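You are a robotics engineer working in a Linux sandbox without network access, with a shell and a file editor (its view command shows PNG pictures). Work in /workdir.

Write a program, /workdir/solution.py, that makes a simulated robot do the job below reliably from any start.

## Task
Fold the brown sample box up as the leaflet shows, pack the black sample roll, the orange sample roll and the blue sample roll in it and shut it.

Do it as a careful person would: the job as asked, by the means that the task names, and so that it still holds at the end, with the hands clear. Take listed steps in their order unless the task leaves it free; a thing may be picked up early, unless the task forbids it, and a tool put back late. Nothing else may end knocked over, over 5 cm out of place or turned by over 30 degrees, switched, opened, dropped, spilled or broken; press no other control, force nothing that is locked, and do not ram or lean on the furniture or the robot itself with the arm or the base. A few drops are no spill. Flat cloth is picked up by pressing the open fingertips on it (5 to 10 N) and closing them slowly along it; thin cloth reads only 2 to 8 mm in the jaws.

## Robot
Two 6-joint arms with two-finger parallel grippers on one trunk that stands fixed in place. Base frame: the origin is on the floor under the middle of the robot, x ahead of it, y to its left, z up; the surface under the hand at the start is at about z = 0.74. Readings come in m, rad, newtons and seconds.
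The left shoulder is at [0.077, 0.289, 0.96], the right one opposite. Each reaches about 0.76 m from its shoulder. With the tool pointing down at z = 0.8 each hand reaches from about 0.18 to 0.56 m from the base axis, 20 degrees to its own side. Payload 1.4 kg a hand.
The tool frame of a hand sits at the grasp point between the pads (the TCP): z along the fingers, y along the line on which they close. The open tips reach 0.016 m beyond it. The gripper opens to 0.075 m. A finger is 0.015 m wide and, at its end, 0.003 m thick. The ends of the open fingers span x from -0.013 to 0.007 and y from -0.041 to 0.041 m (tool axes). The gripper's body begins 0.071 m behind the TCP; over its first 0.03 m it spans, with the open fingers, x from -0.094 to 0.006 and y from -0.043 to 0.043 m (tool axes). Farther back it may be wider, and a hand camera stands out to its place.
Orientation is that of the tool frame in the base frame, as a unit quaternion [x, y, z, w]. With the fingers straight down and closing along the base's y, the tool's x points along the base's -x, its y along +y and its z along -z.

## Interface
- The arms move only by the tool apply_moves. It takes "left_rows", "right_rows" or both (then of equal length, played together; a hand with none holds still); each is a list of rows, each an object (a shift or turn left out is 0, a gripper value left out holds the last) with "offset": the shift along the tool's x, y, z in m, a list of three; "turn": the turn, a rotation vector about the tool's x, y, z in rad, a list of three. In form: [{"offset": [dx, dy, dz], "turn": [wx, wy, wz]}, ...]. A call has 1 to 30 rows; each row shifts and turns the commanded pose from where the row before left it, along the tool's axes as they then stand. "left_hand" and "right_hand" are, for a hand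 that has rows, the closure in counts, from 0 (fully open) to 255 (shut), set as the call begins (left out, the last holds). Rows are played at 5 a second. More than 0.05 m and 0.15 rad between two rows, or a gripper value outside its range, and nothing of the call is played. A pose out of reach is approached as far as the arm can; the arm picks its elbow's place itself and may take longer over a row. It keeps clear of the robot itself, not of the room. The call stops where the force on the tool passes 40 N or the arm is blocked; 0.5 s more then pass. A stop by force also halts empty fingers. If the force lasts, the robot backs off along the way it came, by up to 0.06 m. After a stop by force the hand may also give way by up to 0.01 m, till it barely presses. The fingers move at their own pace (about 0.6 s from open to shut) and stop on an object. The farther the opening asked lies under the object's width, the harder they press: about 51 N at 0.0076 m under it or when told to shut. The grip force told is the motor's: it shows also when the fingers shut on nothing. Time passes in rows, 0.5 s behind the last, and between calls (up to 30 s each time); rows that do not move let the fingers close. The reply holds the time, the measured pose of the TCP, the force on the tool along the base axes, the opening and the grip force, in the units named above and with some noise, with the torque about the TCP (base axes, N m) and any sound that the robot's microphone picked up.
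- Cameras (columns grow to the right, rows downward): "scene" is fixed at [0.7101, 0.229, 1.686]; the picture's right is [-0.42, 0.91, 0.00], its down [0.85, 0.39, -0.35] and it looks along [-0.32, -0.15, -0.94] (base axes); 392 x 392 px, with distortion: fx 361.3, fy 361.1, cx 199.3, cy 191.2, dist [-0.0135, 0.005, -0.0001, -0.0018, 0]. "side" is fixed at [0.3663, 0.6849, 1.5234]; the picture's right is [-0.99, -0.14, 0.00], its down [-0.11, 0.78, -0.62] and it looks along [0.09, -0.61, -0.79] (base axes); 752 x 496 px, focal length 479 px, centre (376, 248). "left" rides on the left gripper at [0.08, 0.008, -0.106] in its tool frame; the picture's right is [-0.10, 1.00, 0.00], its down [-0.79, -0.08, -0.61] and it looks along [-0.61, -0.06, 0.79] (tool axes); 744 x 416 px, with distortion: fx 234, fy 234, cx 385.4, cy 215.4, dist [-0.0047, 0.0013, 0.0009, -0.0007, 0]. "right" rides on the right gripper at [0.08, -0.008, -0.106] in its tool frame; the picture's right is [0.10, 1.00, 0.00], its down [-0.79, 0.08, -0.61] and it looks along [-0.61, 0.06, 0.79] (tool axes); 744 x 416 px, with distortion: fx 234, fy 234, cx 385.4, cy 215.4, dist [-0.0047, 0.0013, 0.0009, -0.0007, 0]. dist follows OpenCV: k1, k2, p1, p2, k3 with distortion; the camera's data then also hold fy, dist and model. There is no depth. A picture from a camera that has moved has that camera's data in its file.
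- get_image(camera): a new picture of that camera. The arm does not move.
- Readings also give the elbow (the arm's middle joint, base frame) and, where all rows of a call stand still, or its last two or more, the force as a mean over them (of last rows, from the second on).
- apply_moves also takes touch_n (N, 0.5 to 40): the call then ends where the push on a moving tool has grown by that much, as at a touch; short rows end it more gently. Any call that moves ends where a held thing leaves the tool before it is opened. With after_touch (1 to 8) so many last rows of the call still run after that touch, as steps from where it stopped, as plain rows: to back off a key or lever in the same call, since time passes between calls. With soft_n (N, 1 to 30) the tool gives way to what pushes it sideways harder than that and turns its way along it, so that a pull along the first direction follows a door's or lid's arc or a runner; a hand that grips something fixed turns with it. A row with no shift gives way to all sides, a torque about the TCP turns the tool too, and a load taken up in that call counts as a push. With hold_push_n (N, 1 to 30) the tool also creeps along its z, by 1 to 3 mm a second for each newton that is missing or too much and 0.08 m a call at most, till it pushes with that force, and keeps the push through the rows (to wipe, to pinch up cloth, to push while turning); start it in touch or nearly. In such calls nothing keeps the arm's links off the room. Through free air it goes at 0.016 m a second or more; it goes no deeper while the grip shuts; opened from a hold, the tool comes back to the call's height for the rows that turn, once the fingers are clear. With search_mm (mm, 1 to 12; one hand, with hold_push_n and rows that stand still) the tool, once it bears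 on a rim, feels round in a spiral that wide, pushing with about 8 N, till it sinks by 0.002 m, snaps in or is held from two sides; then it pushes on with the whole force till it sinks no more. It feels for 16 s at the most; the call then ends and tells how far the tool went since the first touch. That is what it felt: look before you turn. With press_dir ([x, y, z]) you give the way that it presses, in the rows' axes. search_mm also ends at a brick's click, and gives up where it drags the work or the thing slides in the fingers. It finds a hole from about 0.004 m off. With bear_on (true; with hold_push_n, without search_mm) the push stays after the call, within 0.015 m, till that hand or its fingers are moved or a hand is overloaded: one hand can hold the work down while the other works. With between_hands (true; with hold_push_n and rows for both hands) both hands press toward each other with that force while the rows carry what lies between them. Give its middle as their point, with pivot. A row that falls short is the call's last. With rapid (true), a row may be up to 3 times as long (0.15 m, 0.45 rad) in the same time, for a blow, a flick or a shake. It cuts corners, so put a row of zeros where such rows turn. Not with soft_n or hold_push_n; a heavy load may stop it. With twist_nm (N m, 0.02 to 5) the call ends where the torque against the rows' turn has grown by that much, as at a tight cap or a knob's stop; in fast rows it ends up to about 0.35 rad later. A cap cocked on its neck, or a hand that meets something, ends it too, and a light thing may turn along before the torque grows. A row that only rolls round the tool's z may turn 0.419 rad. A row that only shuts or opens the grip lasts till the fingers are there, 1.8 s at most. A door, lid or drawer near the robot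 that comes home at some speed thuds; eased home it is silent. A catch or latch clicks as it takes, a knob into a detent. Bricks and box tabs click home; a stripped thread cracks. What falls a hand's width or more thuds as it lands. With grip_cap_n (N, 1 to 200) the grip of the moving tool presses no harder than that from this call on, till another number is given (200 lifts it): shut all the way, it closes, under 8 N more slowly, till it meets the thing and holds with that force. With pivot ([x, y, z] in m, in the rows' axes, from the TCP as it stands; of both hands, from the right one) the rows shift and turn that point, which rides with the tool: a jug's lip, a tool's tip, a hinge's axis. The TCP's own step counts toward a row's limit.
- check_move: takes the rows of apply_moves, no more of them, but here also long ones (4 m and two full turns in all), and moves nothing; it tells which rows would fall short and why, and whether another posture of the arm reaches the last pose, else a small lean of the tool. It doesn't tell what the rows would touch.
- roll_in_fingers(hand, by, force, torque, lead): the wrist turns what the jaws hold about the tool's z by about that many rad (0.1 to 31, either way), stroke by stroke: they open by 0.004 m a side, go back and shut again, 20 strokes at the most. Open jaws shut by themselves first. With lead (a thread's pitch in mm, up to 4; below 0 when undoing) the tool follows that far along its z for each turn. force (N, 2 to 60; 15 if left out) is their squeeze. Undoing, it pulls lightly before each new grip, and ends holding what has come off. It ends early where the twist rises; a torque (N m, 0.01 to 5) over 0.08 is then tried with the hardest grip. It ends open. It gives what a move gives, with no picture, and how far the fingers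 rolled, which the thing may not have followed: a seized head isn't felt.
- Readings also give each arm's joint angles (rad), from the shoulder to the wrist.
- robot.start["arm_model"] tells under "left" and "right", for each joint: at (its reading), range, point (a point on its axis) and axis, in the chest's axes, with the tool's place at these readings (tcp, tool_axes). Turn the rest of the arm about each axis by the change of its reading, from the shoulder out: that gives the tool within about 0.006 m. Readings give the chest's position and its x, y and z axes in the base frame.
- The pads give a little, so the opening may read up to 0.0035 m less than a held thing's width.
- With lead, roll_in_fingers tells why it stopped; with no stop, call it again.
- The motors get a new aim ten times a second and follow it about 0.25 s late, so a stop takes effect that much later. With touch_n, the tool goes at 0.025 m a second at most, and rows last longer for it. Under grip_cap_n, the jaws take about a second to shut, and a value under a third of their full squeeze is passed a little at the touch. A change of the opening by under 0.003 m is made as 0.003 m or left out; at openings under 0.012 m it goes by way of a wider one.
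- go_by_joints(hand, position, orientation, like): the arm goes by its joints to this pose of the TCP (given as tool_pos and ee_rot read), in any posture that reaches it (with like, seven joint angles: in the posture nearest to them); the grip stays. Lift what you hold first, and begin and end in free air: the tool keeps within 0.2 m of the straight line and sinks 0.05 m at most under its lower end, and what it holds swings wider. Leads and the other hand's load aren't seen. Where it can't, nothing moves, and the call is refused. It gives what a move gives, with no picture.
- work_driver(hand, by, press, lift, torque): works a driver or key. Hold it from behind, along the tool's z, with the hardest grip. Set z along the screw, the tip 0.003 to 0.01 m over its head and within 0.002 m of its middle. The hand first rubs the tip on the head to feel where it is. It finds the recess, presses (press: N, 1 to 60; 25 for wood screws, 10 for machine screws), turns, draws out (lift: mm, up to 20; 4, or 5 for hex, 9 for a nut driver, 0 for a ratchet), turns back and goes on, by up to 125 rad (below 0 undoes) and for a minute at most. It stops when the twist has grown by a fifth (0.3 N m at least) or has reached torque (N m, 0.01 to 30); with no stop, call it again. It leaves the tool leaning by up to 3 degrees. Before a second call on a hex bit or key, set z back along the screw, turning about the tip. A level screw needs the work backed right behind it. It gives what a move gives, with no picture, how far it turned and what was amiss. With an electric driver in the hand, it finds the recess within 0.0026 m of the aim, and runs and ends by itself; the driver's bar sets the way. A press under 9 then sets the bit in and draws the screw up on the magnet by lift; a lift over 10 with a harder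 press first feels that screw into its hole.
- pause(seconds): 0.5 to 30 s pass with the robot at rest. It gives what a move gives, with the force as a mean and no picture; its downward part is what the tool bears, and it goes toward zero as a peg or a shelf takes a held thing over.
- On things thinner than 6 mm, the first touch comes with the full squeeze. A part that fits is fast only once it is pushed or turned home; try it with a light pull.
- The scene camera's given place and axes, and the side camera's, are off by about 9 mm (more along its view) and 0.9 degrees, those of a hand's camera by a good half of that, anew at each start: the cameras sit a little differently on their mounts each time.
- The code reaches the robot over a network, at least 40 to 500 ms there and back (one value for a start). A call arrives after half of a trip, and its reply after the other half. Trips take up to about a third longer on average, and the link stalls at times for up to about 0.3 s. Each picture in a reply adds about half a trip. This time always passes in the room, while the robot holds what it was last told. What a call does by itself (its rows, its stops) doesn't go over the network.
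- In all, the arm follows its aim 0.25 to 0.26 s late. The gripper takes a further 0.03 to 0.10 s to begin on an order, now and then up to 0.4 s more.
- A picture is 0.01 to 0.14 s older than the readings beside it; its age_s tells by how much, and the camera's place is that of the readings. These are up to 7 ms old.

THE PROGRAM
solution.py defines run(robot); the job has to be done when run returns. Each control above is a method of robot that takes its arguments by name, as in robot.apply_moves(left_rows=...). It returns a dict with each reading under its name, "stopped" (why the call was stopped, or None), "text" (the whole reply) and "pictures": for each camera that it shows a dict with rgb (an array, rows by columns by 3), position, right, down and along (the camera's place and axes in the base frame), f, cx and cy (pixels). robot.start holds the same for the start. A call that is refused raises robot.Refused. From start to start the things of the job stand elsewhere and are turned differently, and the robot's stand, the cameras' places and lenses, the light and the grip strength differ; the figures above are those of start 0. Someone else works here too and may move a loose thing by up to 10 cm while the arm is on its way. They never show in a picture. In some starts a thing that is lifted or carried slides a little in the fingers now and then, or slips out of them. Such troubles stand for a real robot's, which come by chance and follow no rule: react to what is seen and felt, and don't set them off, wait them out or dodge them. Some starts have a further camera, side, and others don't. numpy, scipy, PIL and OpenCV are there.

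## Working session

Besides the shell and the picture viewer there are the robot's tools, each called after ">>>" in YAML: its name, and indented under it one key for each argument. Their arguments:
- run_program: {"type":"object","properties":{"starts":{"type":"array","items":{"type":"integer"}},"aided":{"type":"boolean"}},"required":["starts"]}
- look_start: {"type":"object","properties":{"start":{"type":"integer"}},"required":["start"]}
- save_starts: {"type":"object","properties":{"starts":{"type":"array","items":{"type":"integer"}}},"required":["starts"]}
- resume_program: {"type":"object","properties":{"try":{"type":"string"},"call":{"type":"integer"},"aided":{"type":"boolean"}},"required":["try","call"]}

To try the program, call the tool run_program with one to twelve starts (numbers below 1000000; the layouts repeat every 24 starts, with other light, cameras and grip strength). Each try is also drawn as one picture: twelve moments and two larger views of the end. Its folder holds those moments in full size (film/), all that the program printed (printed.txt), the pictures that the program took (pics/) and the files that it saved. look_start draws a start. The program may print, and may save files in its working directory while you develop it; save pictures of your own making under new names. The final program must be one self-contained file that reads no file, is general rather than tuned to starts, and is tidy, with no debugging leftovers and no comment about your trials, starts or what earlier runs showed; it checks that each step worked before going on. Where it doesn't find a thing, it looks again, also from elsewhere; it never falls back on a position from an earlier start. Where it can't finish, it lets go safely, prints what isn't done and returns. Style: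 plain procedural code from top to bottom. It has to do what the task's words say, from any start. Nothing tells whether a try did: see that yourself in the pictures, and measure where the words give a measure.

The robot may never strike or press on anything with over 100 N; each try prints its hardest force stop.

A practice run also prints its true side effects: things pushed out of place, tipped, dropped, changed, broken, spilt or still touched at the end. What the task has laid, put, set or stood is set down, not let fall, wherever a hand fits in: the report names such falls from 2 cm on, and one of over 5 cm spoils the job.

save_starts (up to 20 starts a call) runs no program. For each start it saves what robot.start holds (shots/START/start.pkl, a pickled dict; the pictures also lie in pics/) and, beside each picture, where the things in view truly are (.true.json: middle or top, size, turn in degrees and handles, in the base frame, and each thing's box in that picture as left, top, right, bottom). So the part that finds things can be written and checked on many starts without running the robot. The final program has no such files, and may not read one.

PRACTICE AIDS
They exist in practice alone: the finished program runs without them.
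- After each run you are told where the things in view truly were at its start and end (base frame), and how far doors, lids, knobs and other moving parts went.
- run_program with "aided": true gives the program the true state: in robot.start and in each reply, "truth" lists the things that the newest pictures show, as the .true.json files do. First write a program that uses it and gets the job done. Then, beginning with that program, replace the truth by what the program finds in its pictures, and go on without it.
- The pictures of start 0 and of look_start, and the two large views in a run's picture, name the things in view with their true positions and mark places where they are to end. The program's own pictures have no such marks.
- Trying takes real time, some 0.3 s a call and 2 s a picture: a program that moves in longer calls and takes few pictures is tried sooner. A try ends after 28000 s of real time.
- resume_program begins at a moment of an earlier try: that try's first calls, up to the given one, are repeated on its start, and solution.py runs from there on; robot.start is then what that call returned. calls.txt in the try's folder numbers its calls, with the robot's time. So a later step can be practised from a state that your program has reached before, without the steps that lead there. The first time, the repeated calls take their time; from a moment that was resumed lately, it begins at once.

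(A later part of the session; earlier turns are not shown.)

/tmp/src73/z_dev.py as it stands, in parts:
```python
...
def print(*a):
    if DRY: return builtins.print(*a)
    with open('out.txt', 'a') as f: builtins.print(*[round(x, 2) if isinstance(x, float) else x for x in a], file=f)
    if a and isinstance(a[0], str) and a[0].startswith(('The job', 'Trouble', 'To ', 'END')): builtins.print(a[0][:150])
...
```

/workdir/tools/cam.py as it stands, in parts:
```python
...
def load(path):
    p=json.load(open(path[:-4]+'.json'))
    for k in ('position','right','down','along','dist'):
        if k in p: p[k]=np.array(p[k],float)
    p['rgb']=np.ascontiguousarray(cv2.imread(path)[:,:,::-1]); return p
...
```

>>> run_program:
  starts: [96,97,98,99,100]

```text
start 96: the program ran to its end; ended at 1280 s after 645 calls; force stops 0; side effects: none; picture: runs/073_start96/film.png
truly, at the start (base frame, m): brown sample box middle [0.401, 0.146, 0.741], turned -11.0 degrees; black sample roll middle [0.392, -0.193, 0.752], turned 142.0 degrees; brown sample box inside top [0.402, 0.148, 0.743], turned -11.0 degrees; orange sample roll middle [0.405, -0.094, 0.752], turned 45.0 degrees; blue sample roll middle [0.558, -0.126, 0.752], turned 1.0 degrees; brown sample box left side middle [0.303, 0.165, 0.741], turned to 0.0 degrees (shut 90.0, open 0.0); brown sample box back wall middle [0.421, 0.25, 0.741], turned to -0.0 degrees (shut 90.0, open 0.0); brown sample box left back ear middle [0.323, 0.268, 0.741], turned to 0.0 degrees (shut 90.0, open 0.0); brown sample box front wall middle [0.382, 0.043, 0.741], turned to -0.0 degrees (shut 90.0, open 0.0); brown sample box left front ear middle [0.283, 0.06, 0.741], turned to 0.0 degrees (shut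 90.0, open 0.0); brown sample box wall top middle [0.377, 0.021, 0.741], turned to 0.0 degrees (shut 90.0, open 0.0); brown sample box right side middle [0.5, 0.128, 0.741], turned to 0.0 degrees (shut 90.0, open 0.0); brown sample box inner wall middle [0.373, -0.001, 0.741], turned to 0.0 degrees (shut 90.0, open 0.0); brown sample box right back ear middle [0.52, 0.231, 0.741], turned to 0.0 degrees (shut 90.0, open 0.0); brown sample box right front ear middle [0.48, 0.023, 0.741], turned to 0.0 degrees (shut 90.0, open 0.0); brown sample box lid middle [0.44, 0.349, 0.741], turned to 0.0 degrees (shut 90.0, open 0.0)
truly, at the end (base frame, m): brown sample box middle [0.426, 0.019, 0.741], turned 10.0 degrees; brown sample box inside top [0.426, 0.021, 0.743], turned 10.0 degrees; orange sample roll middle [0.455, -0.011, 0.755], turned 57.0 degrees; blue sample roll middle [0.394, -0.022, 0.755], turned -79.0 degrees; brown sample box left back ear middle [0.353, 0.091, 0.76], turned to 90.1 degrees (shut 90.0, open 0.0); brown sample box back wall middle [0.411, 0.105, 0.761], turned to 89.7 degrees (shut 90.0, open 0.0); brown sample box left front ear middle [0.384, -0.073, 0.76], turned to 89.5 degrees (shut 90.0, open 0.0); brown sample box right back ear middle [0.471, 0.112, 0.761], turned to 89.5 degrees (shut 90.0, open 0.0); brown sample box wall top middle [0.441, -0.063, 0.78], turned to 83.0 degrees (shut 90.0, open 0.0); brown sample box front wall middle [0.442, -0.066, 0.761], turned to 89.2 degrees (shut 90.0, open 0.0); brown sample box inner wall middle [0.44, -0.059, 0.762], turned to 95.9 degrees (shut 90.0, open 0.0); brown sample box lid flap middle [0.44, -0.056, 0.758], turned to 87.6 degrees (shut 90.0, open 0.0); brown sample box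 lid middle [0.425, 0.024, 0.776], turned to 92.7 degrees (shut 90.0, open 0.0); brown sample box left lid wing middle [0.35, 0.009, 0.762], turned to 91.7 degrees (shut 90.0, open 0.0); brown sample box left side middle [0.346, 0.005, 0.761], turned to 89.8 degrees (shut 90.0, open 0.0); brown sample box right front ear middle [0.498, -0.053, 0.761], turned to 89.5 degrees (shut 90.0, open 0.0)
truly, parts that move: brown sample box left side turns from 90 (shut) to 0 (open) degrees: 0 at the start, 0 to 147.4 on the way, 89.8 at the end; brown sample box back wall turns from 90 (shut) to 0 (open) degrees: -0 at the start, -1.3 to 89.7 on the way, 89.7 at the end; brown sample box left back ear turns from 90 (shut) to 0 (open) degrees: 0 at the start, -27.8 to 151.3 on the way, 90.1 at the end; brown sample box front wall turns from 90 (shut) to 0 (open) degrees: -0 at the start, -1.3 to 90.9 on the way, 89.2 at the end; brown sample box left front ear turns from 90 (shut) to 0 (open) degrees: 0 at the start, -27.7 to 144.6 on the way, 89.5 at the end; brown sample box wall top turns from 90 (shut) to 0 (open) degrees: 0 at the start, 0 to 98.8 on the way, 83 at the end; brown sample box right side turns from 90 (shut) to 0 (open) degrees: 0 at the start, 0 to 144 on the way, 89.2 at the end; brown sample box inner wall turns from 90 (shut) to 0 (open) degrees: 0 at the start, 0 to 107.8 on the way, 95.9 at the end

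start 97: the program ran to its end; ended at 1737 s after 898 calls; force stops 1, the hardest at 40 N; side effects: none; picture: runs/073_start97/film.png
truly, at the start (base frame, m): brown sample box middle [0.503, 0.089, 0.741], turned -5.0 degrees; black sample roll middle [0.617, -0.124, 0.752], turned -38.0 degrees; brown sample box inside top [0.503, 0.091, 0.743], turned -5.0 degrees; orange sample roll middle [0.382, -0.118, 0.752], turned -114.0 degrees; blue sample roll middle [0.291, 0.074, 0.752], turned -145.0 degrees; brown sample box left side middle [0.403, 0.098, 0.741], turned to 0.0 degrees (shut 90.0, open 0.0); brown sample box left back ear middle [0.413, 0.203, 0.741], turned to 0.0 degrees (shut 90.0, open 0.0); brown sample box left front ear middle [0.393, -0.008, 0.741], turned to 0.0 degrees (shut 90.0, open 0.0); brown sample box back wall middle [0.513, 0.194, 0.741], turned to -0.0 degrees (shut 90.0, open 0.0); brown sample box left lid wing middle [0.431, 0.306, 0.741], turned to 0.0 degrees (shut 90.0, open 0.0); brown sample box front wall middle [0.493, -0.016, 0.741], turned to -0.0 degrees (shut 90.0, open 0.0); brown sample box wall top middle [0.491, -0.039, 0.741], turned to 0.0 degrees (shut 90.0, open 0.0); brown sample box inner wall middle [0.489, -0.061, 0.741], turned to 0.0 degrees (shut 90.0, open 0.0); brown sample box lid middle [0.522, 0.294, 0.741], turned to 0.0 degrees (shut 90.0, open 0.0); brown sample box right side middle [0.603, 0.08, 0.741], turned to 0.0 degrees (shut 90.0, open 0.0); brown sample box right back ear middle [0.612, 0.184, 0.741], turned to 0.0 degrees (shut 90.0, open 0.0)
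truly, at the end (base frame, m): brown sample box middle [0.482, -0.078, 0.741], turned -12.0 degrees; black sample roll middle [0.483, -0.042, 0.755], turned -51.0 degrees; brown sample box inside top [0.482, -0.076, 0.743], turned -12.0 degrees; orange sample roll middle [0.498, -0.115, 0.755], turned -127.0 degrees; blue sample roll middle [0.438, -0.098, 0.755], turned -112.0 degrees; brown sample box left front ear middle [0.407, -0.147, 0.761], turned to 89.5 degrees (shut 90.0, open 0.0); brown sample box wall top middle [0.464, -0.159, 0.78], turned to 87.5 degrees (shut 90.0, open 0.0); brown sample box front wall middle [0.463, -0.163, 0.761], turned to 89.2 degrees (shut 90.0, open 0.0); brown sample box inner wall middle [0.465, -0.156, 0.761], turned to 91.4 degrees (shut 90.0, open 0.0); brown sample box right front ear middle [0.52, -0.171, 0.76], turned to 89.5 degrees (shut 90.0, open 0.0); brown sample box left side middle [0.402, -0.06, 0.761], turned to 88.5 degrees (shut 90.0, open 0.0); brown sample box left lid wing middle [0.42, 0.019, 0.852], turned to 74.9 degrees (shut 90.0, open 0.0); brown sample box lid flap middle [0.496, -0.014, 0.933], turned to 72.9 degrees (shut 90.0, open 0.0); brown sample box lid middle [0.502, 0.015, 0.852], turned to 48.7 degrees (shut 90.0, open 0.0); brown sample box left back ear middle [0.441, 0.017, 0.761], turned to 89.2 degrees (shut 90.0, open 0.0); brown sample box right side middle [0.561, -0.095, 0.761], turned to 92.0 degrees (shut 90.0, open 0.0)
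truly, parts that move: brown sample box left side turns from 90 (shut) to 0 (open) degrees: 0 at the start, 0 to 148.6 on the way, 88.5 at the end; brown sample box left back ear turns from 90 (shut) to 0 (open) degrees: 0 at the start, -30.8 to 150.3 on the way, 89.2 at the end; brown sample box left front ear turns from 90 (shut) to 0 (open) degrees: 0 at the start, -30.1 to 144.5 on the way, 89.5 at the end; brown sample box back wall turns from 90 (shut) to 0 (open) degrees: -0 at the start, -0 to 90.7 on the way, 51.9 at the end; brown sample box left lid wing turns from 90 (shut) to 0 (open) degrees: 0 at the start, 0 to 148.3 on the way, 74.9 at the end; brown sample box front wall turns from 90 (shut) to 0 (open) degrees: -0 at the start, -0.8 to 90.9 on the way, 89.2 at the end; brown sample box wall top turns from 90 (shut) to 0 (open) degrees: 0 at the start, 0 to 98.3 on the way, 87.5 at the end; brown sample box inner wall turns from 90 (shut) to 0 (open) degrees: 0 at the start, 0 to 110.2 on the way, 91.4 at the end
Trouble when trying to move the rolls out of the way: the black roll is not where it should be
To raise the back wall did not work at once.
To raise the back wall did not work at once.
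To stand the lid up did not work at once.
Trouble when trying to pack the blue roll: stopped in row 2 (right hand): the force on the tool passed its limit at 40 N (the readings are from after the stop); the commanded pose is now the measured one
To shut the lid did not work at once.
To shut the lid did not work at once.
To shut the lid did not work at once.
To shut the lid did not work at once.
To shut the lid did not work at once.
To shut the lid did not work at once.
The job is not done: I could not shut the lid, nor any step after that.

start 98: the program ran to its end; ended at 216 s after 164 calls; force stops 1, the hardest at 55 N; side effects: sample box on the floor; picture: runs/073_start98/film.png
truly, at the start (base frame, m): brown sample box middle [0.506, 0.041, 0.741], turned 7.0 degrees; black sample roll middle [0.584, -0.191, 0.752], turned -45.0 degrees; brown sample box inside top [0.506, 0.042, 0.743], turned 7.0 degrees; orange sample roll middle [0.396, -0.208, 0.752], turned -149.0 degrees; blue sample roll middle [0.45, -0.342, 0.752], turned 61.0 degrees; brown sample box left side middle [0.406, 0.028, 0.741], turned to 0.0 degrees (shut 90.0, open 0.0); brown sample box left back ear middle [0.394, 0.133, 0.741], turned to 0.0 degrees (shut 90.0, open 0.0); brown sample box left front ear middle [0.419, -0.077, 0.741], turned to 0.0 degrees (shut 90.0, open 0.0); brown sample box left lid wing middle [0.39, 0.237, 0.741], turned to 0.0 degrees (shut 90.0, open 0.0); brown sample box back wall middle [0.493, 0.146, 0.741], turned to -0.0 degrees (shut 90.0, open 0.0); brown sample box front wall middle [0.519, -0.064, 0.741], turned to -0.0 degrees (shut 90.0, open 0.0); brown sample box inner wall middle [0.524, -0.108, 0.741],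 turned to 0.0 degrees (shut 90.0, open 0.0); brown sample box wall top middle [0.521, -0.087, 0.741], turned to 0.0 degrees (shut 90.0, open 0.0); brown sample box lid middle [0.481, 0.245, 0.741], turned to 0.0 degrees (shut 90.0, open 0.0); brown sample box right side middle [0.606, 0.053, 0.741], turned to 0.0 degrees (shut 90.0, open 0.0); brown sample box right back ear middle [0.593, 0.157, 0.741], turned to 0.0 degrees (shut 90.0, open 0.0)
truly, at the end (base frame, m): brown sample box middle [0.17, 0.517, 0.002], turned -165.0 degrees; black sample roll middle [0.534, -0.32, 0.752], turned -45.0 degrees; brown sample box inside top [0.171, 0.515, 0.003], turned -165.0 degrees; orange sample roll middle [0.353, -0.318, 0.752], turned -150.0 degrees; blue sample roll middle [0.45, -0.342, 0.752], turned 61.0 degrees
truly, parts that move: brown sample box left side turns from 90 (shut) to 0 (open) degrees: 0 at the start, -0.1 to 14.5 on the way, 1 at the end; brown sample box left back ear turns from 90 (shut) to 0 (open) degrees: 0 at the start, 0 to 0 on the way, 0 at the end; brown sample box left front ear turns from 90 (shut) to 0 (open) degrees: 0 at the start, 0 to 0.3 on the way, 0.3 at the end; brown sample box left lid wing turns from 90 (shut) to 0 (open) degrees: 0 at the start, 0 to 0 on the way, 0 at the end; brown sample box back wall turns from 90 (shut) to 0 (open) degrees: -0 at the start, -1.7 to -0 on the way, -1.7 at the end; brown sample box front wall turns from 90 (shut) to 0 (open) degrees: -0 at the start, -0 to -0 on the way, 0 at the end; brown sample box inner wall turns from 90 (shut) to 0 (open) degrees: 0 at the start, 0 to 0 on the way, -0 at the end; brown sample box wall top turns from 90 (shut) to 0 (open) degrees: 0 at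 the start, 0 to 0 on the way, -0 at the end
Trouble when trying to fold the side walls up: stopped in row 1 (right hand): the force on the tool passed its limit at 55 N (the readings are from after the stop); the commanded pose is now the measured one
Trouble when trying to fold the side walls up: no camera shows the box
Trouble when trying to fold the side walls up: no camera shows the box
Trouble when trying to fold the side walls up: no camera shows the box
Trouble when trying to fold the side walls up: no camera shows the box
Trouble when trying to fold the side walls up: no camera shows the box
The job is not done: I could not fold the side walls up, nor any step after that.

start 99: the program ran to its end; ended at 1308 s after 670 calls; force stops 0; side effects: none; picture: runs/073_start99/film.png
truly, at the start (base frame, m): brown sample box middle [0.458, 0.199, 0.741], turned 0.0 degrees; black sample roll middle [0.396, -0.215, 0.752], turned 131.0 degrees; brown sample box inside top [0.458, 0.201, 0.743], turned 0.0 degrees; orange sample roll middle [0.485, -0.204, 0.752], turned -138.0 degrees; blue sample roll middle [0.638, -0.142, 0.752], turned -141.0 degrees; brown sample box left side middle [0.357, 0.2, 0.741], turned to 0.0 degrees (shut 90.0, open 0.0); brown sample box left front ear middle [0.357, 0.093, 0.741], turned to 0.0 degrees (shut 90.0, open 0.0); brown sample box front wall middle [0.458, 0.094, 0.741], turned to -0.0 degrees (shut 90.0, open 0.0); brown sample box wall top middle [0.457, 0.071, 0.741], turned to 0.0 degrees (shut 90.0, open 0.0); brown sample box left back ear middle [0.358, 0.305, 0.741], turned to 0.0 degrees (shut 90.0, open 0.0); brown sample box inner wall middle [0.457, 0.049, 0.741], turned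 to 0.0 degrees (shut 90.0, open 0.0); brown sample box back wall middle [0.459, 0.305, 0.741], turned to -0.0 degrees (shut 90.0, open 0.0); brown sample box right side middle [0.559, 0.199, 0.741], turned to 0.0 degrees (shut 90.0, open 0.0); brown sample box right front ear middle [0.558, 0.092, 0.741], turned to 0.0 degrees (shut 90.0, open 0.0); brown sample box right back ear middle [0.559, 0.304, 0.741], turned to 0.0 degrees (shut 90.0, open 0.0); brown sample box left lid wing middle [0.368, 0.409, 0.741], turned to 0.0 degrees (shut 90.0, open 0.0)
truly, at the end (base frame, m): brown sample box middle [0.428, 0.022, 0.741], turned 9.0 degrees; black sample roll middle [0.414, 0.051, 0.755], turned 153.0 degrees; brown sample box inside top [0.427, 0.023, 0.743], turned 9.0 degrees; orange sample roll middle [0.457, -0.007, 0.755], turned -125.0 degrees; blue sample roll middle [0.395, -0.016, 0.755], turned -169.0 degrees; brown sample box left back ear middle [0.355, 0.094, 0.76], turned to 89.2 degrees (shut 90.0, open 0.0); brown sample box back wall middle [0.414, 0.108, 0.761], turned to 86.5 degrees (shut 90.0, open 0.0); brown sample box left front ear middle [0.384, -0.07, 0.76], turned to 89.5 degrees (shut 90.0, open 0.0); brown sample box right back ear middle [0.473, 0.114, 0.76], turned to 89.2 degrees (shut 90.0, open 0.0); brown sample box wall top middle [0.441, -0.061, 0.78], turned to 81.8 degrees (shut 90.0, open 0.0); brown sample box front wall middle [0.442, -0.064, 0.761], turned to 89.3 degrees (shut 90.0, open 0.0); brown sample box inner wall middle [0.441, -0.057, 0.762], turned to 97.0 degrees (shut 90.0, open 0.0); brown sample box lid flap middle [0.44, -0.053, 0.769], turned to 86.7 degrees (shut 90.0, open 0.0); brown sample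 box left lid wing middle [0.351, 0.013, 0.767], turned to 91.2 degrees (shut 90.0, open 0.0); brown sample box lid middle [0.427, 0.029, 0.781], turned to 92.0 degrees (shut 90.0, open 0.0); brown sample box left side middle [0.347, 0.008, 0.761], turned to 90.0 degrees (shut 90.0, open 0.0)
truly, parts that move: brown sample box left side turns from 90 (shut) to 0 (open) degrees: 0 at the start, -0.1 to 148 on the way, 90 at the end; brown sample box left front ear turns from 90 (shut) to 0 (open) degrees: 0 at the start, -27.8 to 145.3 on the way, 89.5 at the end; brown sample box front wall turns from 90 (shut) to 0 (open) degrees: -0 at the start, -0 to 90.9 on the way, 89.3 at the end; brown sample box wall top turns from 90 (shut) to 0 (open) degrees: 0 at the start, 0 to 98.5 on the way, 81.8 at the end; brown sample box left back ear turns from 90 (shut) to 0 (open) degrees: 0 at the start, -28.1 to 151.4 on the way, 89.2 at the end; brown sample box inner wall turns from 90 (shut) to 0 (open) degrees: 0 at the start, 0 to 110.6 on the way, 97 at the end; brown sample box back wall turns from 90 (shut) to 0 (open) degrees: -0 at the start, -1.2 to 90.7 on the way, 86.5 at the end; brown sample box right side turns from 90 (shut) to 0 (open) degrees: 0 at the start, -0.1 to 147.4 on the way, 89.7 at the end
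Trouble when trying to move the rolls out of the way: the fingers missed the blue roll
Trouble when trying to move the rolls out of the way: the fingers missed the blue roll

start 100: the program ran to its end; ended at 1226 s after 606 calls; force stops 0; side effects: none; picture: runs/073_start100/film.png
truly, at the start (base frame, m): brown sample box middle [0.405, 0.128, 0.741], turned 8.0 degrees; black sample roll middle [0.38, -0.342, 0.752], turned -37.0 degrees; brown sample box inside top [0.405, 0.13, 0.743], turned 8.0 degrees; orange sample roll middle [0.26, -0.105, 0.752], turned -5.0 degrees; blue sample roll middle [0.448, -0.202, 0.752], turned 49.0 degrees; brown sample box left side middle [0.305, 0.114, 0.741], turned to 0.0 degrees (shut 90.0, open 0.0); brown sample box left front ear middle [0.321, 0.008, 0.741], turned to 0.0 degrees (shut 90.0, open 0.0); brown sample box front wall middle [0.42, 0.023, 0.741], turned to -0.0 degrees (shut 90.0, open 0.0); brown sample box wall top middle [0.423, 0.001, 0.741], turned to 0.0 degrees (shut 90.0, open 0.0); brown sample box left back ear middle [0.291, 0.218, 0.741], turned to 0.0 degrees (shut 90.0, open 0.0); brown sample box inner wall middle [0.426, -0.021, 0.741], turned to 0.0 degrees (shut 90.0, open 0.0); brown sample box back wall middle [0.39, 0.233, 0.741], turned to -0.0 degrees (shut 90.0, open 0.0); brown sample box right side middle [0.505, 0.142, 0.741], turned to 0.0 degrees (shut 90.0, open 0.0); brown sample box right front ear middle [0.52, 0.037, 0.741], turned to 0.0 degrees (shut 90.0, open 0.0); brown sample box right back ear middle [0.49, 0.246, 0.741], turned to 0.0 degrees (shut 90.0, open 0.0); brown sample box left lid wing middle [0.285, 0.322, 0.741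], turned to 0.0 degrees (shut 90.0, open 0.0)
truly, at the end (base frame, m): brown sample box middle [0.405, 0.001, 0.741], turned 3.0 degrees; black sample roll middle [0.397, 0.034, 0.755], turned -34.0 degrees; brown sample box inside top [0.405, 0.003, 0.743], turned 3.0 degrees; orange sample roll middle [0.434, -0.028, 0.755], turned -77.0 degrees; blue sample roll middle [0.367, -0.034, 0.755], turned 54.0 degrees; brown sample box left front ear middle [0.352, -0.085, 0.76], turned to 89.5 degrees (shut 90.0, open 0.0); brown sample box left back ear middle [0.341, 0.081, 0.76], turned to 89.2 degrees (shut 90.0, open 0.0); brown sample box wall top middle [0.41, -0.083, 0.78], turned to 80.7 degrees (shut 90.0, open 0.0); brown sample box back wall middle [0.401, 0.089, 0.761], turned to 86.7 degrees (shut 90.0, open 0.0); brown sample box front wall middle [0.41, -0.086, 0.761], turned to 89.3 degrees (shut 90.0, open 0.0); brown sample box inner wall middle [0.41, -0.079, 0.762], turned to 98.1 degrees (shut 90.0, open 0.0); brown sample box lid flap middle [0.409, -0.074, 0.765], turned to 86.0 degrees (shut 90.0, open 0.0); brown sample box right back ear middle [0.461, 0.087, 0.76], turned to 89.3 degrees (shut 90.0, open 0.0); brown sample box right front ear middle [0.468, -0.079, 0.76], turned to 89.5 degrees (shut 90.0, open 0.0); brown sample box left side middle [0.324, -0.003, 0.761], turned to 89.8 degrees (shut 90.0, open 0.0); brown sample box left lid wing middle [0.329, 0.001, 0.765], turned to 92.1 degrees (shut 90.0, open 0.0)
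truly, parts that move: brown sample box left side turns from 90 (shut) to 0 (open) degrees: 0 at the start, -0.1 to 147.5 on the way, 89.8 at the end; brown sample box left front ear turns from 90 (shut) to 0 (open) degrees: 0 at the start, -27.8 to 144 on the way, 89.5 at the end; brown sample box front wall turns from 90 (shut) to 0 (open) degrees: -0 at the start, -1 to 90.9 on the way, 89.3 at the end; brown sample box wall top turns from 90 (shut) to 0 (open) degrees: 0 at the start, 0 to 98.6 on the way, 80.7 at the end; brown sample box left back ear turns from 90 (shut) to 0 (open) degrees: 0 at the start, -27.8 to 150.4 on the way, 89.2 at the end; brown sample box inner wall turns from 90 (shut) to 0 (open) degrees: 0 at the start, 0 to 110.9 on the way, 98.1 at the end; brown sample box back wall turns from 90 (shut) to 0 (open) degrees: -0 at the start, -3 to 90.7 on the way, 86.7 at the end; brown sample box right side turns from 90 (shut) to 0 (open) degrees: 0 at the start, 0 to 148.2 on the way, 90 at the end
```

```bash
cd /workdir; ls runs/073_start98 runs/073_start98/pics | head -80; tail -45 runs/073_start98/calls.txt | head -60
```

```text
runs/073_start98:
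calls.txt
film
film.png
pics
printed.txt
solution.py

runs/073_start98/pics:
000_left.json
000_left.png
000_right.json
000_right.png
000_scene.json
000_scene.png
000_side.json
000_side.png
004_scene.json
004_scene.png
005_scene.json
005_scene.png
006_left.json
006_left.png
007_right.json
007_right.png
008_scene.json
008_scene.png
009_scene.json
009_scene.png
010_scene.json
010_scene.png
013_right.json
013_right.png
017_right.json
017_right.png
023_scene.json
023_scene.png
025_right.json
025_right.png
037_right.json
037_right.png
041_right.json
041_right.png
047_scene.json
047_scene.png
049_right.json
049_right.png
060_scene.json
060_scene.png
061_scene.json
061_scene.png
062_scene.json
062_scene.png
066_left.json
066_left.png
070_left.json
070_left.png
079_left.json
079_left.png
081_left.json
081_left.png
086_left.json
086_left.png
097_left.json
097_left.png
100_left.json
100_left.png
106_right.json
106_right.png
112_left.json
112_left.png
116_left.json
116_left.png
122_left.json
122_left.png
147_scene.json
147_scene.png
148_scene.json
148_scene.png
149_left.json
120 146.2 s apply_moves
121 147.7 s apply_moves
122 149.7 s apply_moves
123 153.5 s apply_moves
124 158.3 s apply_moves
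125 158.4 s get_image
126 159.8 s get_image
127 162.0 s get_image
128 164.2 s get_image
129 167.1 s apply_moves
130 167.9 s apply_moves
131 169.1 s apply_moves
132 170.3 s apply_moves
133 170.4 s get_image
134 171.8 s get_image
135 174.1 s get_image
136 176.2 s get_image
137 179.1 s apply_moves
138 179.9 s apply_moves
139 181.2 s apply_moves
140 182.4 s apply_moves
141 182.5 s get_image
142 183.8 s get_image
143 186.0 s get_image
144 188.1 s get_image
145 190.9 s apply_moves
146 191.7 s apply_moves
147 192.9 s apply_moves
148 194.1 s apply_moves
149 194.2 s get_image
150 195.5 s get_image
151 197.5 s get_image
152 199.4 s get_image
153 201.9 s apply_moves
154 202.7 s apply_moves
155 203.9 s apply_moves
156 205.2 s apply_moves
157 205.2 s get_image
158 206.4 s get_image
159 208.5 s get_image
160 210.3 s get_image
161 212.8 s apply_moves
162 213.5 s apply_moves
163 214.7 s apply_moves
164 215.9 s apply_moves
```

View /workdir/runs/073_start98/film.png

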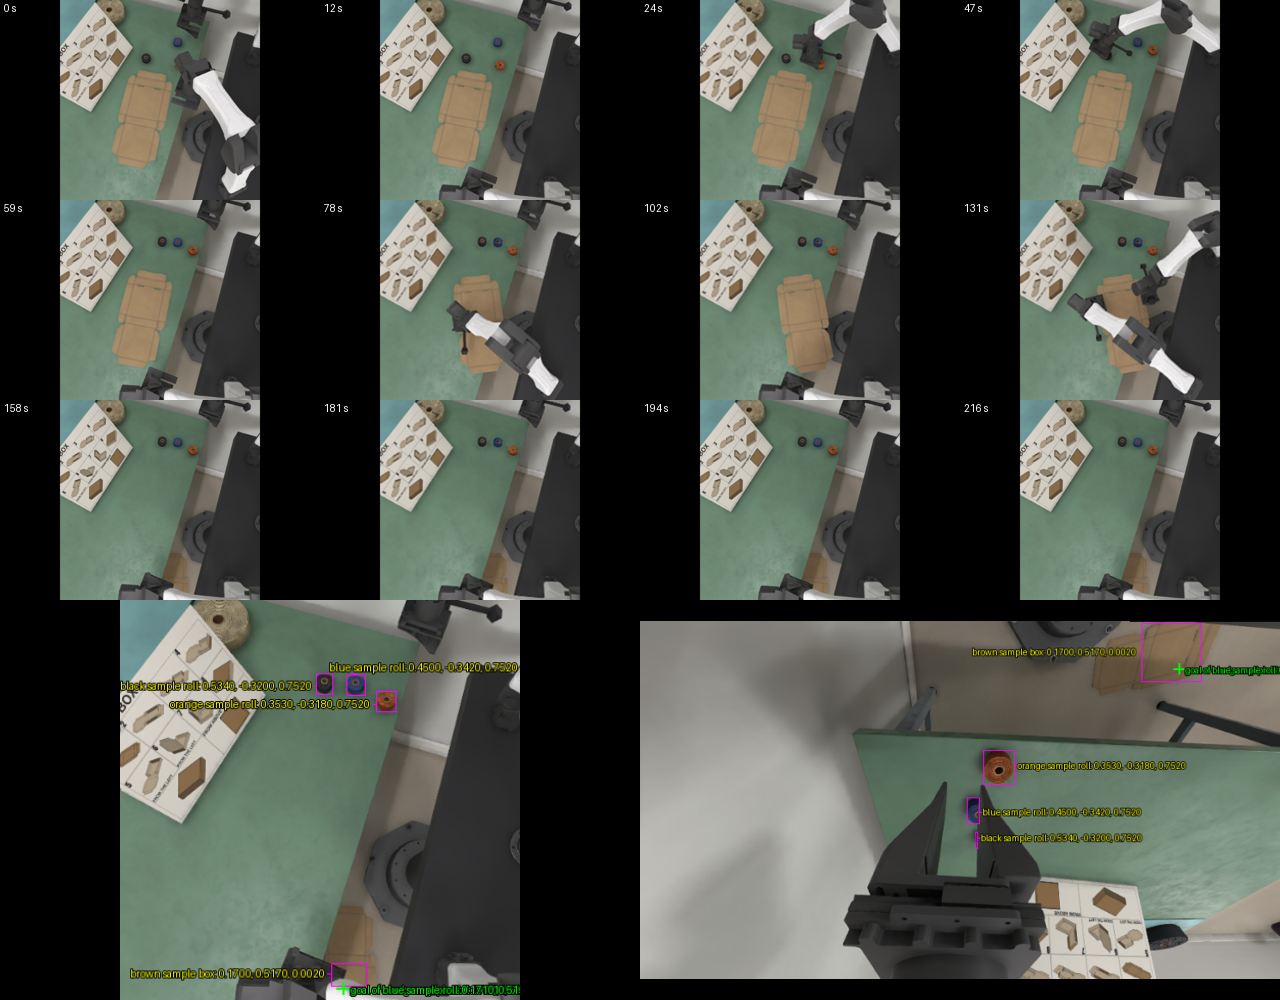

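```bash
cd /workdir; sed -n 86,122p runs/073_start98/calls.txt | tr '\n' ';'; ls runs/073_start98/film; cat tools/mont.py; head -5 runs/073_start98/calls.txt; python3 - <<'E'
import json,glob
for f in sorted(glob.glob('runs/073_start98/pics/*.json'))[18:34]:
    j=json.load(open(f)); print(f.split('/')[-1],{k:(v if not isinstance(v,list) else [round(x,3) for x in v]) for k,v in j.items() if k in('position','along','t','time')})
E
```

```text
86 98.3 s get_image;87 101.8 s apply_moves;88 102.9 s apply_moves;89 107.5 s apply_moves;90 107.6 s get_image;91 109.0 s apply_moves;92 109.8 s apply_moves;93 112.9 s apply_moves;94 116.7 s apply_moves;95 116.8 s get_image;96 118.4 s apply_moves;97 119.2 s apply_moves;98 119.9 s apply_moves;99 120.0 s get_image;100 122.2 s apply_moves;101 124.0 s apply_moves;102 126.1 s apply_moves;103 127.7 s apply_moves;104 127.7 s get_image;105 129.2 s apply_moves;106 130.1 s apply_moves;107 131.5 s apply_moves;108 132.2 s apply_moves;109 133.2 s apply_moves;110 134.3 s apply_moves;111 135.4 s apply_moves;112 136.4 s apply_moves;113 137.5 s apply_moves;114 138.6 s apply_moves;115 140.1 s apply_moves;116 141.1 s apply_moves;117 141.9 s apply_moves;118 143.4 s apply_moves;119 145.4 s apply_moves;120 146.2 s apply_moves;121 147.7 s apply_moves;122 149.7 s apply_moves;00_0s.png
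01_12s.png
02_24s.png
03_47s.png
04_59s.png
05_78s.png
06_102s.png
07_131s.png
08_158s.png
09_181s.png
10_194s.png
11_216s.png
import cv2,glob,numpy as np,sys
# mont.py run [idx...] : montage of the program's pictures
d=sorted(glob.glob(f'/workdir/runs/{int(sys.argv[1]):03d}_*'))[0]
f=[x for x in sorted(glob.glob(d+'/pics/*.png')) if '/000_' not in x]
sc=1.0;cols=2;idx=[]
for a in sys.argv[2:]:
    if a.startswith('s'): sc=float(a[1:])
    elif a.startswith('c'): cols=int(a[1:])
    elif ':' in a: idx+=list(range(len(f)))[slice(*[int(t) if t else None for t in a.split(':')])]
    else: idx.append(int(a))
if idx: f=[f[i] for i in idx]
I=[]
for x in f:
    im=cv2.imread(x)
    if 'left' in x[-9:] or 'right' in x[-10:]: im=im[::-1,::-1]
    o=np.zeros((416,744,3),np.uint8); h,w=min(416,im.shape[0]),min(744,im.shape[1]); o[:h,:w]=im[-h:,:w]
    o=cv2.resize(o,None,fx=sc,fy=sc,interpolation=cv2.INTER_AREA if sc<1 else cv2.INTER_CUBIC)
    cv2.putText(o,x.split('/')[-1][:-4],(3,14),0,0.5,(0,0,255),2); I.append(o)
while len(I)%cols: I.append(0*I[0])
cv2.imwrite('/workdir/v/a.png',np.vstack([np.hstack(I[i:i+cols]) for i in range(0,len(I),cols)]))
print(len(f))
1 5.7 s apply_moves
2 7.3 s apply_moves
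3 7.4 s get_image
4 8.2 s get_image
5 8.3 s get_image
049_right.json {'position': [0.431, -0.328, 0.849], 'along': [0.904, 0.051, -0.425]}
060_scene.json {'position': [0.336, 0.273, 1.711], 'along': [0.097, -0.282, -0.954]}
061_scene.json {'position': [0.336, 0.273, 1.711], 'along': [0.097, -0.282, -0.954]}
062_scene.json {'position': [0.336, 0.273, 1.711], 'along': [0.097, -0.282, -0.954]}
066_left.json {'position': [0.59, 0.26, 0.899], 'along': [0.28, -0.709, -0.648]}
070_left.json {'position': [0.589, 0.251, 0.855], 'along': [0.3, -0.711, -0.636]}
079_left.json {'position': [0.418, 0.264, 0.906], 'along': [0.549, -0.582, -0.6]}
081_left.json {'position': [0.479, 0.303, 0.876], 'along': [0.338, -0.794, -0.506]}
086_left.json {'position': [0.48, 0.301, 0.838], 'along': [0.33, -0.789, -0.518]}
097_left.json {'position': [0.413, 0.276, 0.89], 'along': [0.448, -0.751, -0.486]}
100_left.json {'position': [0.481, 0.228, 0.888], 'along': [0.302, -0.852, -0.427]}
106_right.json {'position': [0.39, -0.156, 0.902], 'along': [-0.275, 0.743, -0.61]}
112_left.json {'position': [0.485, 0.217, 0.888], 'along': [0.286, -0.848, -0.446]}
116_left.json {'position': [0.473, 0.215, 0.824], 'along': [0.287, -0.851, -0.44]}
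122_left.json {'position': [0.48, 0.217, 0.892], 'along': [0.293, -0.849, -0.44]}
147_scene.json {'position': [0.336, 0.273, 1.711], 'along': [0.097, -0.282, -0.954]}
```

```bash
cd /workdir; cat src/z_dev.py; cat exp/i3.py
```

```text
# ================= development overlay: only logs
import pickle, base64, time, builtins
np.set_printoptions(precision=3, suppress=True, linewidth=200)
SH={'left side':'LS','right side':'RS','left front ear':'LFE','right front ear':'RFE','left back ear':'LBE','right back ear':'RBE','front wall':'FW','wall top':'WT','inner wall':'IW','back wall':'BW','lid':'LID','lid flap':'FL','left lid wing':'LW','right lid wing':'RW'}
TR = {}; DRY = False; DEV = SimpleNamespace(step=0, first=0, last=99, tmax=2400, sights=[], fresh=set(), t0=time.process_time())
class Enough(Exception): pass
class Spy:
    def __init__(s, robot, n): s.r = robot; s.n = n; s.start = robot.start; s.Refused = robot.Refused; s.note(robot.start, 'start')
    def note(s, r, name):
        tr = r.get('truth')
        if tr:
            new = {t['name'].replace('brown sample box', '').strip(): t for t in (tr['things'] if isinstance(tr, dict) else tr)}; TR.update(new); DEV.fresh = set(new)
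            if 'lid' in new and 'back wall' not in new and '' in new and not new['']['tilt'] > 6: guess_bw()
        with open('log.pkl', 'ab') as f: pickle.dump((s.n, name, {k: v for k, v in r.items() if k not in ('pictures', 'truth')}, dict(getattr(now, 'command', {})), dict(TR)), f)
        ex = [l for l in r['text'].split('\n') if l and not l.startswith(('left_', 'right_', 'chest', 't:', 'stopped')) and 'allow a turn' not in l and 'stops so far' not in l]
        if name not in ('get_image', 'start', 'pause') and (ex or r['stopped']): print('   |', s.n, name[:2], str(r['stopped'] or '')[:80], ' / '.join(ex)[:150])
    def __getattr__(s, name):
        def call(**kw):
            if now.reply['t'] > DEV.tmax: raise Enough
            s.n += 1; r = getattr(s.r, name)(**kw); s.note(r, name); return r
        return call
def guess_bw():
    p = carried(inverse(tbox()), TR['lid']['pivot']); TR['back wall'] = {'now': float(np.degrees(np.arctan2(p[2] - 0.0015 - 2 * (TR['']['centre'][2] - 0.7415), p[1] - 0.0866)))}; DEV.fresh.add('back wall')
def tfolds(): return {k: TR[k]['now'] if k in TR else 0 for k in SH}
def tbox(): return lying_at([*TR['']['centre'][:2], TR['']['yaw']])
def ints(v): return str(np.round(v).astype(int).tolist()).replace(' ', '')
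def state(every=False):
    T = tfolds() if TR else now.folds; s = []
    for k in SH:
        t, e = T[k], now.folds[k]; new = k in DEV.fresh or not TR
        if (every and max(abs(t), abs(e)) > 2.5) or abs(t - DEV.told.get(k, 0)) > 3.5 or (new and abs(t - e) > 5):
            s.append(f'{SH[k]}{t:.0f}' + ('' if new else '?') + (f'/{e:.0f}' if abs(t - e) > 1.5 else '')); DEV.told[k] = t
    return ' '.join(s)
DEV.told = {}
def tell(tag='', hand=None, every=False):
    s = f"{now.robot.n} t{now.reply['t']:.0f} {tag} {state(every)} box{ints(place_of(tbox() if '' in TR else now.box) * [1000, 1000, 1])}"
    if '' in TR: s += (' tilt%d' % TR['']['tilt'] if TR['']['tilt'] > 2 else '') + ' e' + ints((place_of(now.box) - place_of(tbox())) * [1000, 1000, 1])
    if hand in now.seen: s += f" tip{ints(tip_in_box(hand) * 1000)} w{opening(hand) * 1000:.1f} F{ints(now.box[:3, :3].T @ now.reply[hand + '_contact_force'])}"
    print(s)
def print(*a):
    if DRY: return builtins.print(*a)
    with open('out.txt', 'a') as f: builtins.print(*[round(x, 2) if isinstance(x, float) else x for x in a], file=f)
    if a and isinstance(a[0], str) and a[0].startswith(('The job', 'Trouble', 'To ', 'END')): builtins.print(a[0][:150])
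def snapshot(): return {k: v for k, v in vars(now).items() if k not in ('robot', 'reply', 'view')}
def mark(name): pickle.dump((now.robot.n, snapshot(), TR, DEV.step), open(f'state_{name}.pkl', 'wb'))
def traced(name, hand=None):
    f = globals()[name]
    def g(*a, **k):
        r = f(*a, **k); tell(' ' + name + ''.join(' ' + SH.get(x, x) for x in a if isinstance(x, str) and x not in SIGN), a[0] if a and isinstance(a[0], str) and a[0] in SIGN else hand); return r
    globals()[name] = g
_look, _see, _carry_out, _ready, _run, _best, _see_roll, _locate = look, see_box, carry_out, get_ready, run, best_way, see_roll, locate_roll
def see_box(*a):
    r = _see(*a); DEV.sights.append(r[-1]); return r
def look(hand, afresh=False):
    DEV.sights = []; before = pickle.dumps({k: v for k, v in snapshot().items() if k not in ('inside', 'apart')}); r = _look(hand, afresh)
    with open('looks.pkl', 'ab') as f: pickle.dump((now.robot.n, hand, afresh, before, now.reply | {'pictures': None, 'truth': None}, dict(TR), set(DEV.fresh), r, dict(now.folds), now.seen[hand], DEV.sights, dict(now.slant)), f)
    if not r or max(DEV.sights) < 0.7: tell(f'  LOOK {r} q{np.round(DEV.sights, 2).tolist()}', hand)
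    return r
def best_way(hand, ways, near=None):
    r = _best(hand, ways, near); import sys; who = sys._getframe(1).f_code.co_name
    if r[1] < 0.15 and who[0] != '<' and who != 'best_ear_way': print('   poor way', who, hand, r[0], round(r[1], 2))
    return r
_see_lift = see_lift
def see_lift(a):
    r = _see_lift(a); tell(f' see_lift {r:.1f}', 'left'); return r
def roll_error(roll, spot): return ints((spot - TR[roll + ' sample roll']['centre'] + 0.0125 * Z) * 1000) if roll + ' sample roll' in TR else ''
def see_roll(roll, spot):
    r = _see_roll(roll, spot); print('  see_roll', now.robot.n, roll, ints(r[:3, 3] * 1000), 'e', roll_error(roll, r[:3, 3])); return r
def locate_roll(roll):
    _locate(roll); print('  locate', roll, ints(now.rolls[roll] * 1000), 'e', roll_error(roll, now.rolls[roll]))
def carry_out(words, *a):
    DEV.step += 1
    if DEV.step <= DEV.first: return
    if DEV.step > DEV.last: raise Enough
    _carry_out(words, *a); tell(f'== {DEV.step} {words} a{now.attempt} cpu{time.process_time() - DEV.t0:.0f}:', every=True); mark(DEV.step)
def get_ready(robot):
    if not STATE:
        now.reply = robot.start; _ready(Spy(robot, 0)); return tell('ready')
    n, st, tr, DEV.first = pickle.loads(base64.b64decode(STATE)); now.scene_fix = np.eye(4); now.astray = set(); now.slant = {h: np.zeros(3) for h in SIGN}; vars(now).update(st); TR.update(tr); DEV.told = tfolds()
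    now.reply = robot.start; now.robot = Spy(robot, n)
    if 'left_tool_pos' not in now.reply: now.reply = now.robot.r.pause(seconds=0.5)
def run(robot):
    try: _run(robot)
    except Enough: pass
    print(f"END step {DEV.step} t{now.reply['t']:.0f} " + state(True))
for n in 'push_blank hold_down take carry_for overbend let_go nudge_blank heave_edge heave_blank overlook survey press_wall_top push_inner_wall_down pick_roll set_roll_down push_lid clear_walls square_sides press_lid_home lower_lid leave_lid tuck_flap let_all_go'.split():
    traced(n, {'nudge_blank': 'left', 'heave_edge': 'left', 'lower_lid': 'left', 'push_inner_wall_down': 'right', 'heave_blank': 'left', 'push_lid': 'left', 'tuck_flap': 'left', 'press_wall_top': 'right', 'pick_roll': 'right'}.get(n))
ATTEMPTS = 5; DEV.tmax = 1900
```

```bash
cd /workdir; python3 - <<'E'
import cv2,numpy as np
d='runs/073_start98/'
I=[]
for f in ['pics/097_left','pics/100_left','pics/106_right','pics/112_left','pics/116_left','pics/122_left']:
    im=cv2.imread(d+f+'.png')[::-1,::-1].copy(); cv2.putText(im,f,(3,14),0,0.5,(0,0,255),2); I.append(im)
a=np.vstack([np.hstack(I[i:i+2]) for i in (0,2,4)])
J=[cv2.imread(d+'film/'+f) for f in ('06_102s.png','07_131s.png')]; print(J[0].shape)
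J=[cv2.resize(j,None,fx=744/max(j.shape[:2]),fy=744/max(j.shape[:2])) for j in J]
cv2.imwrite('v/a.png',a); cv2.imwrite('v/b.png',np.hstack(J))
E
```

```text
(400, 640, 3)
```

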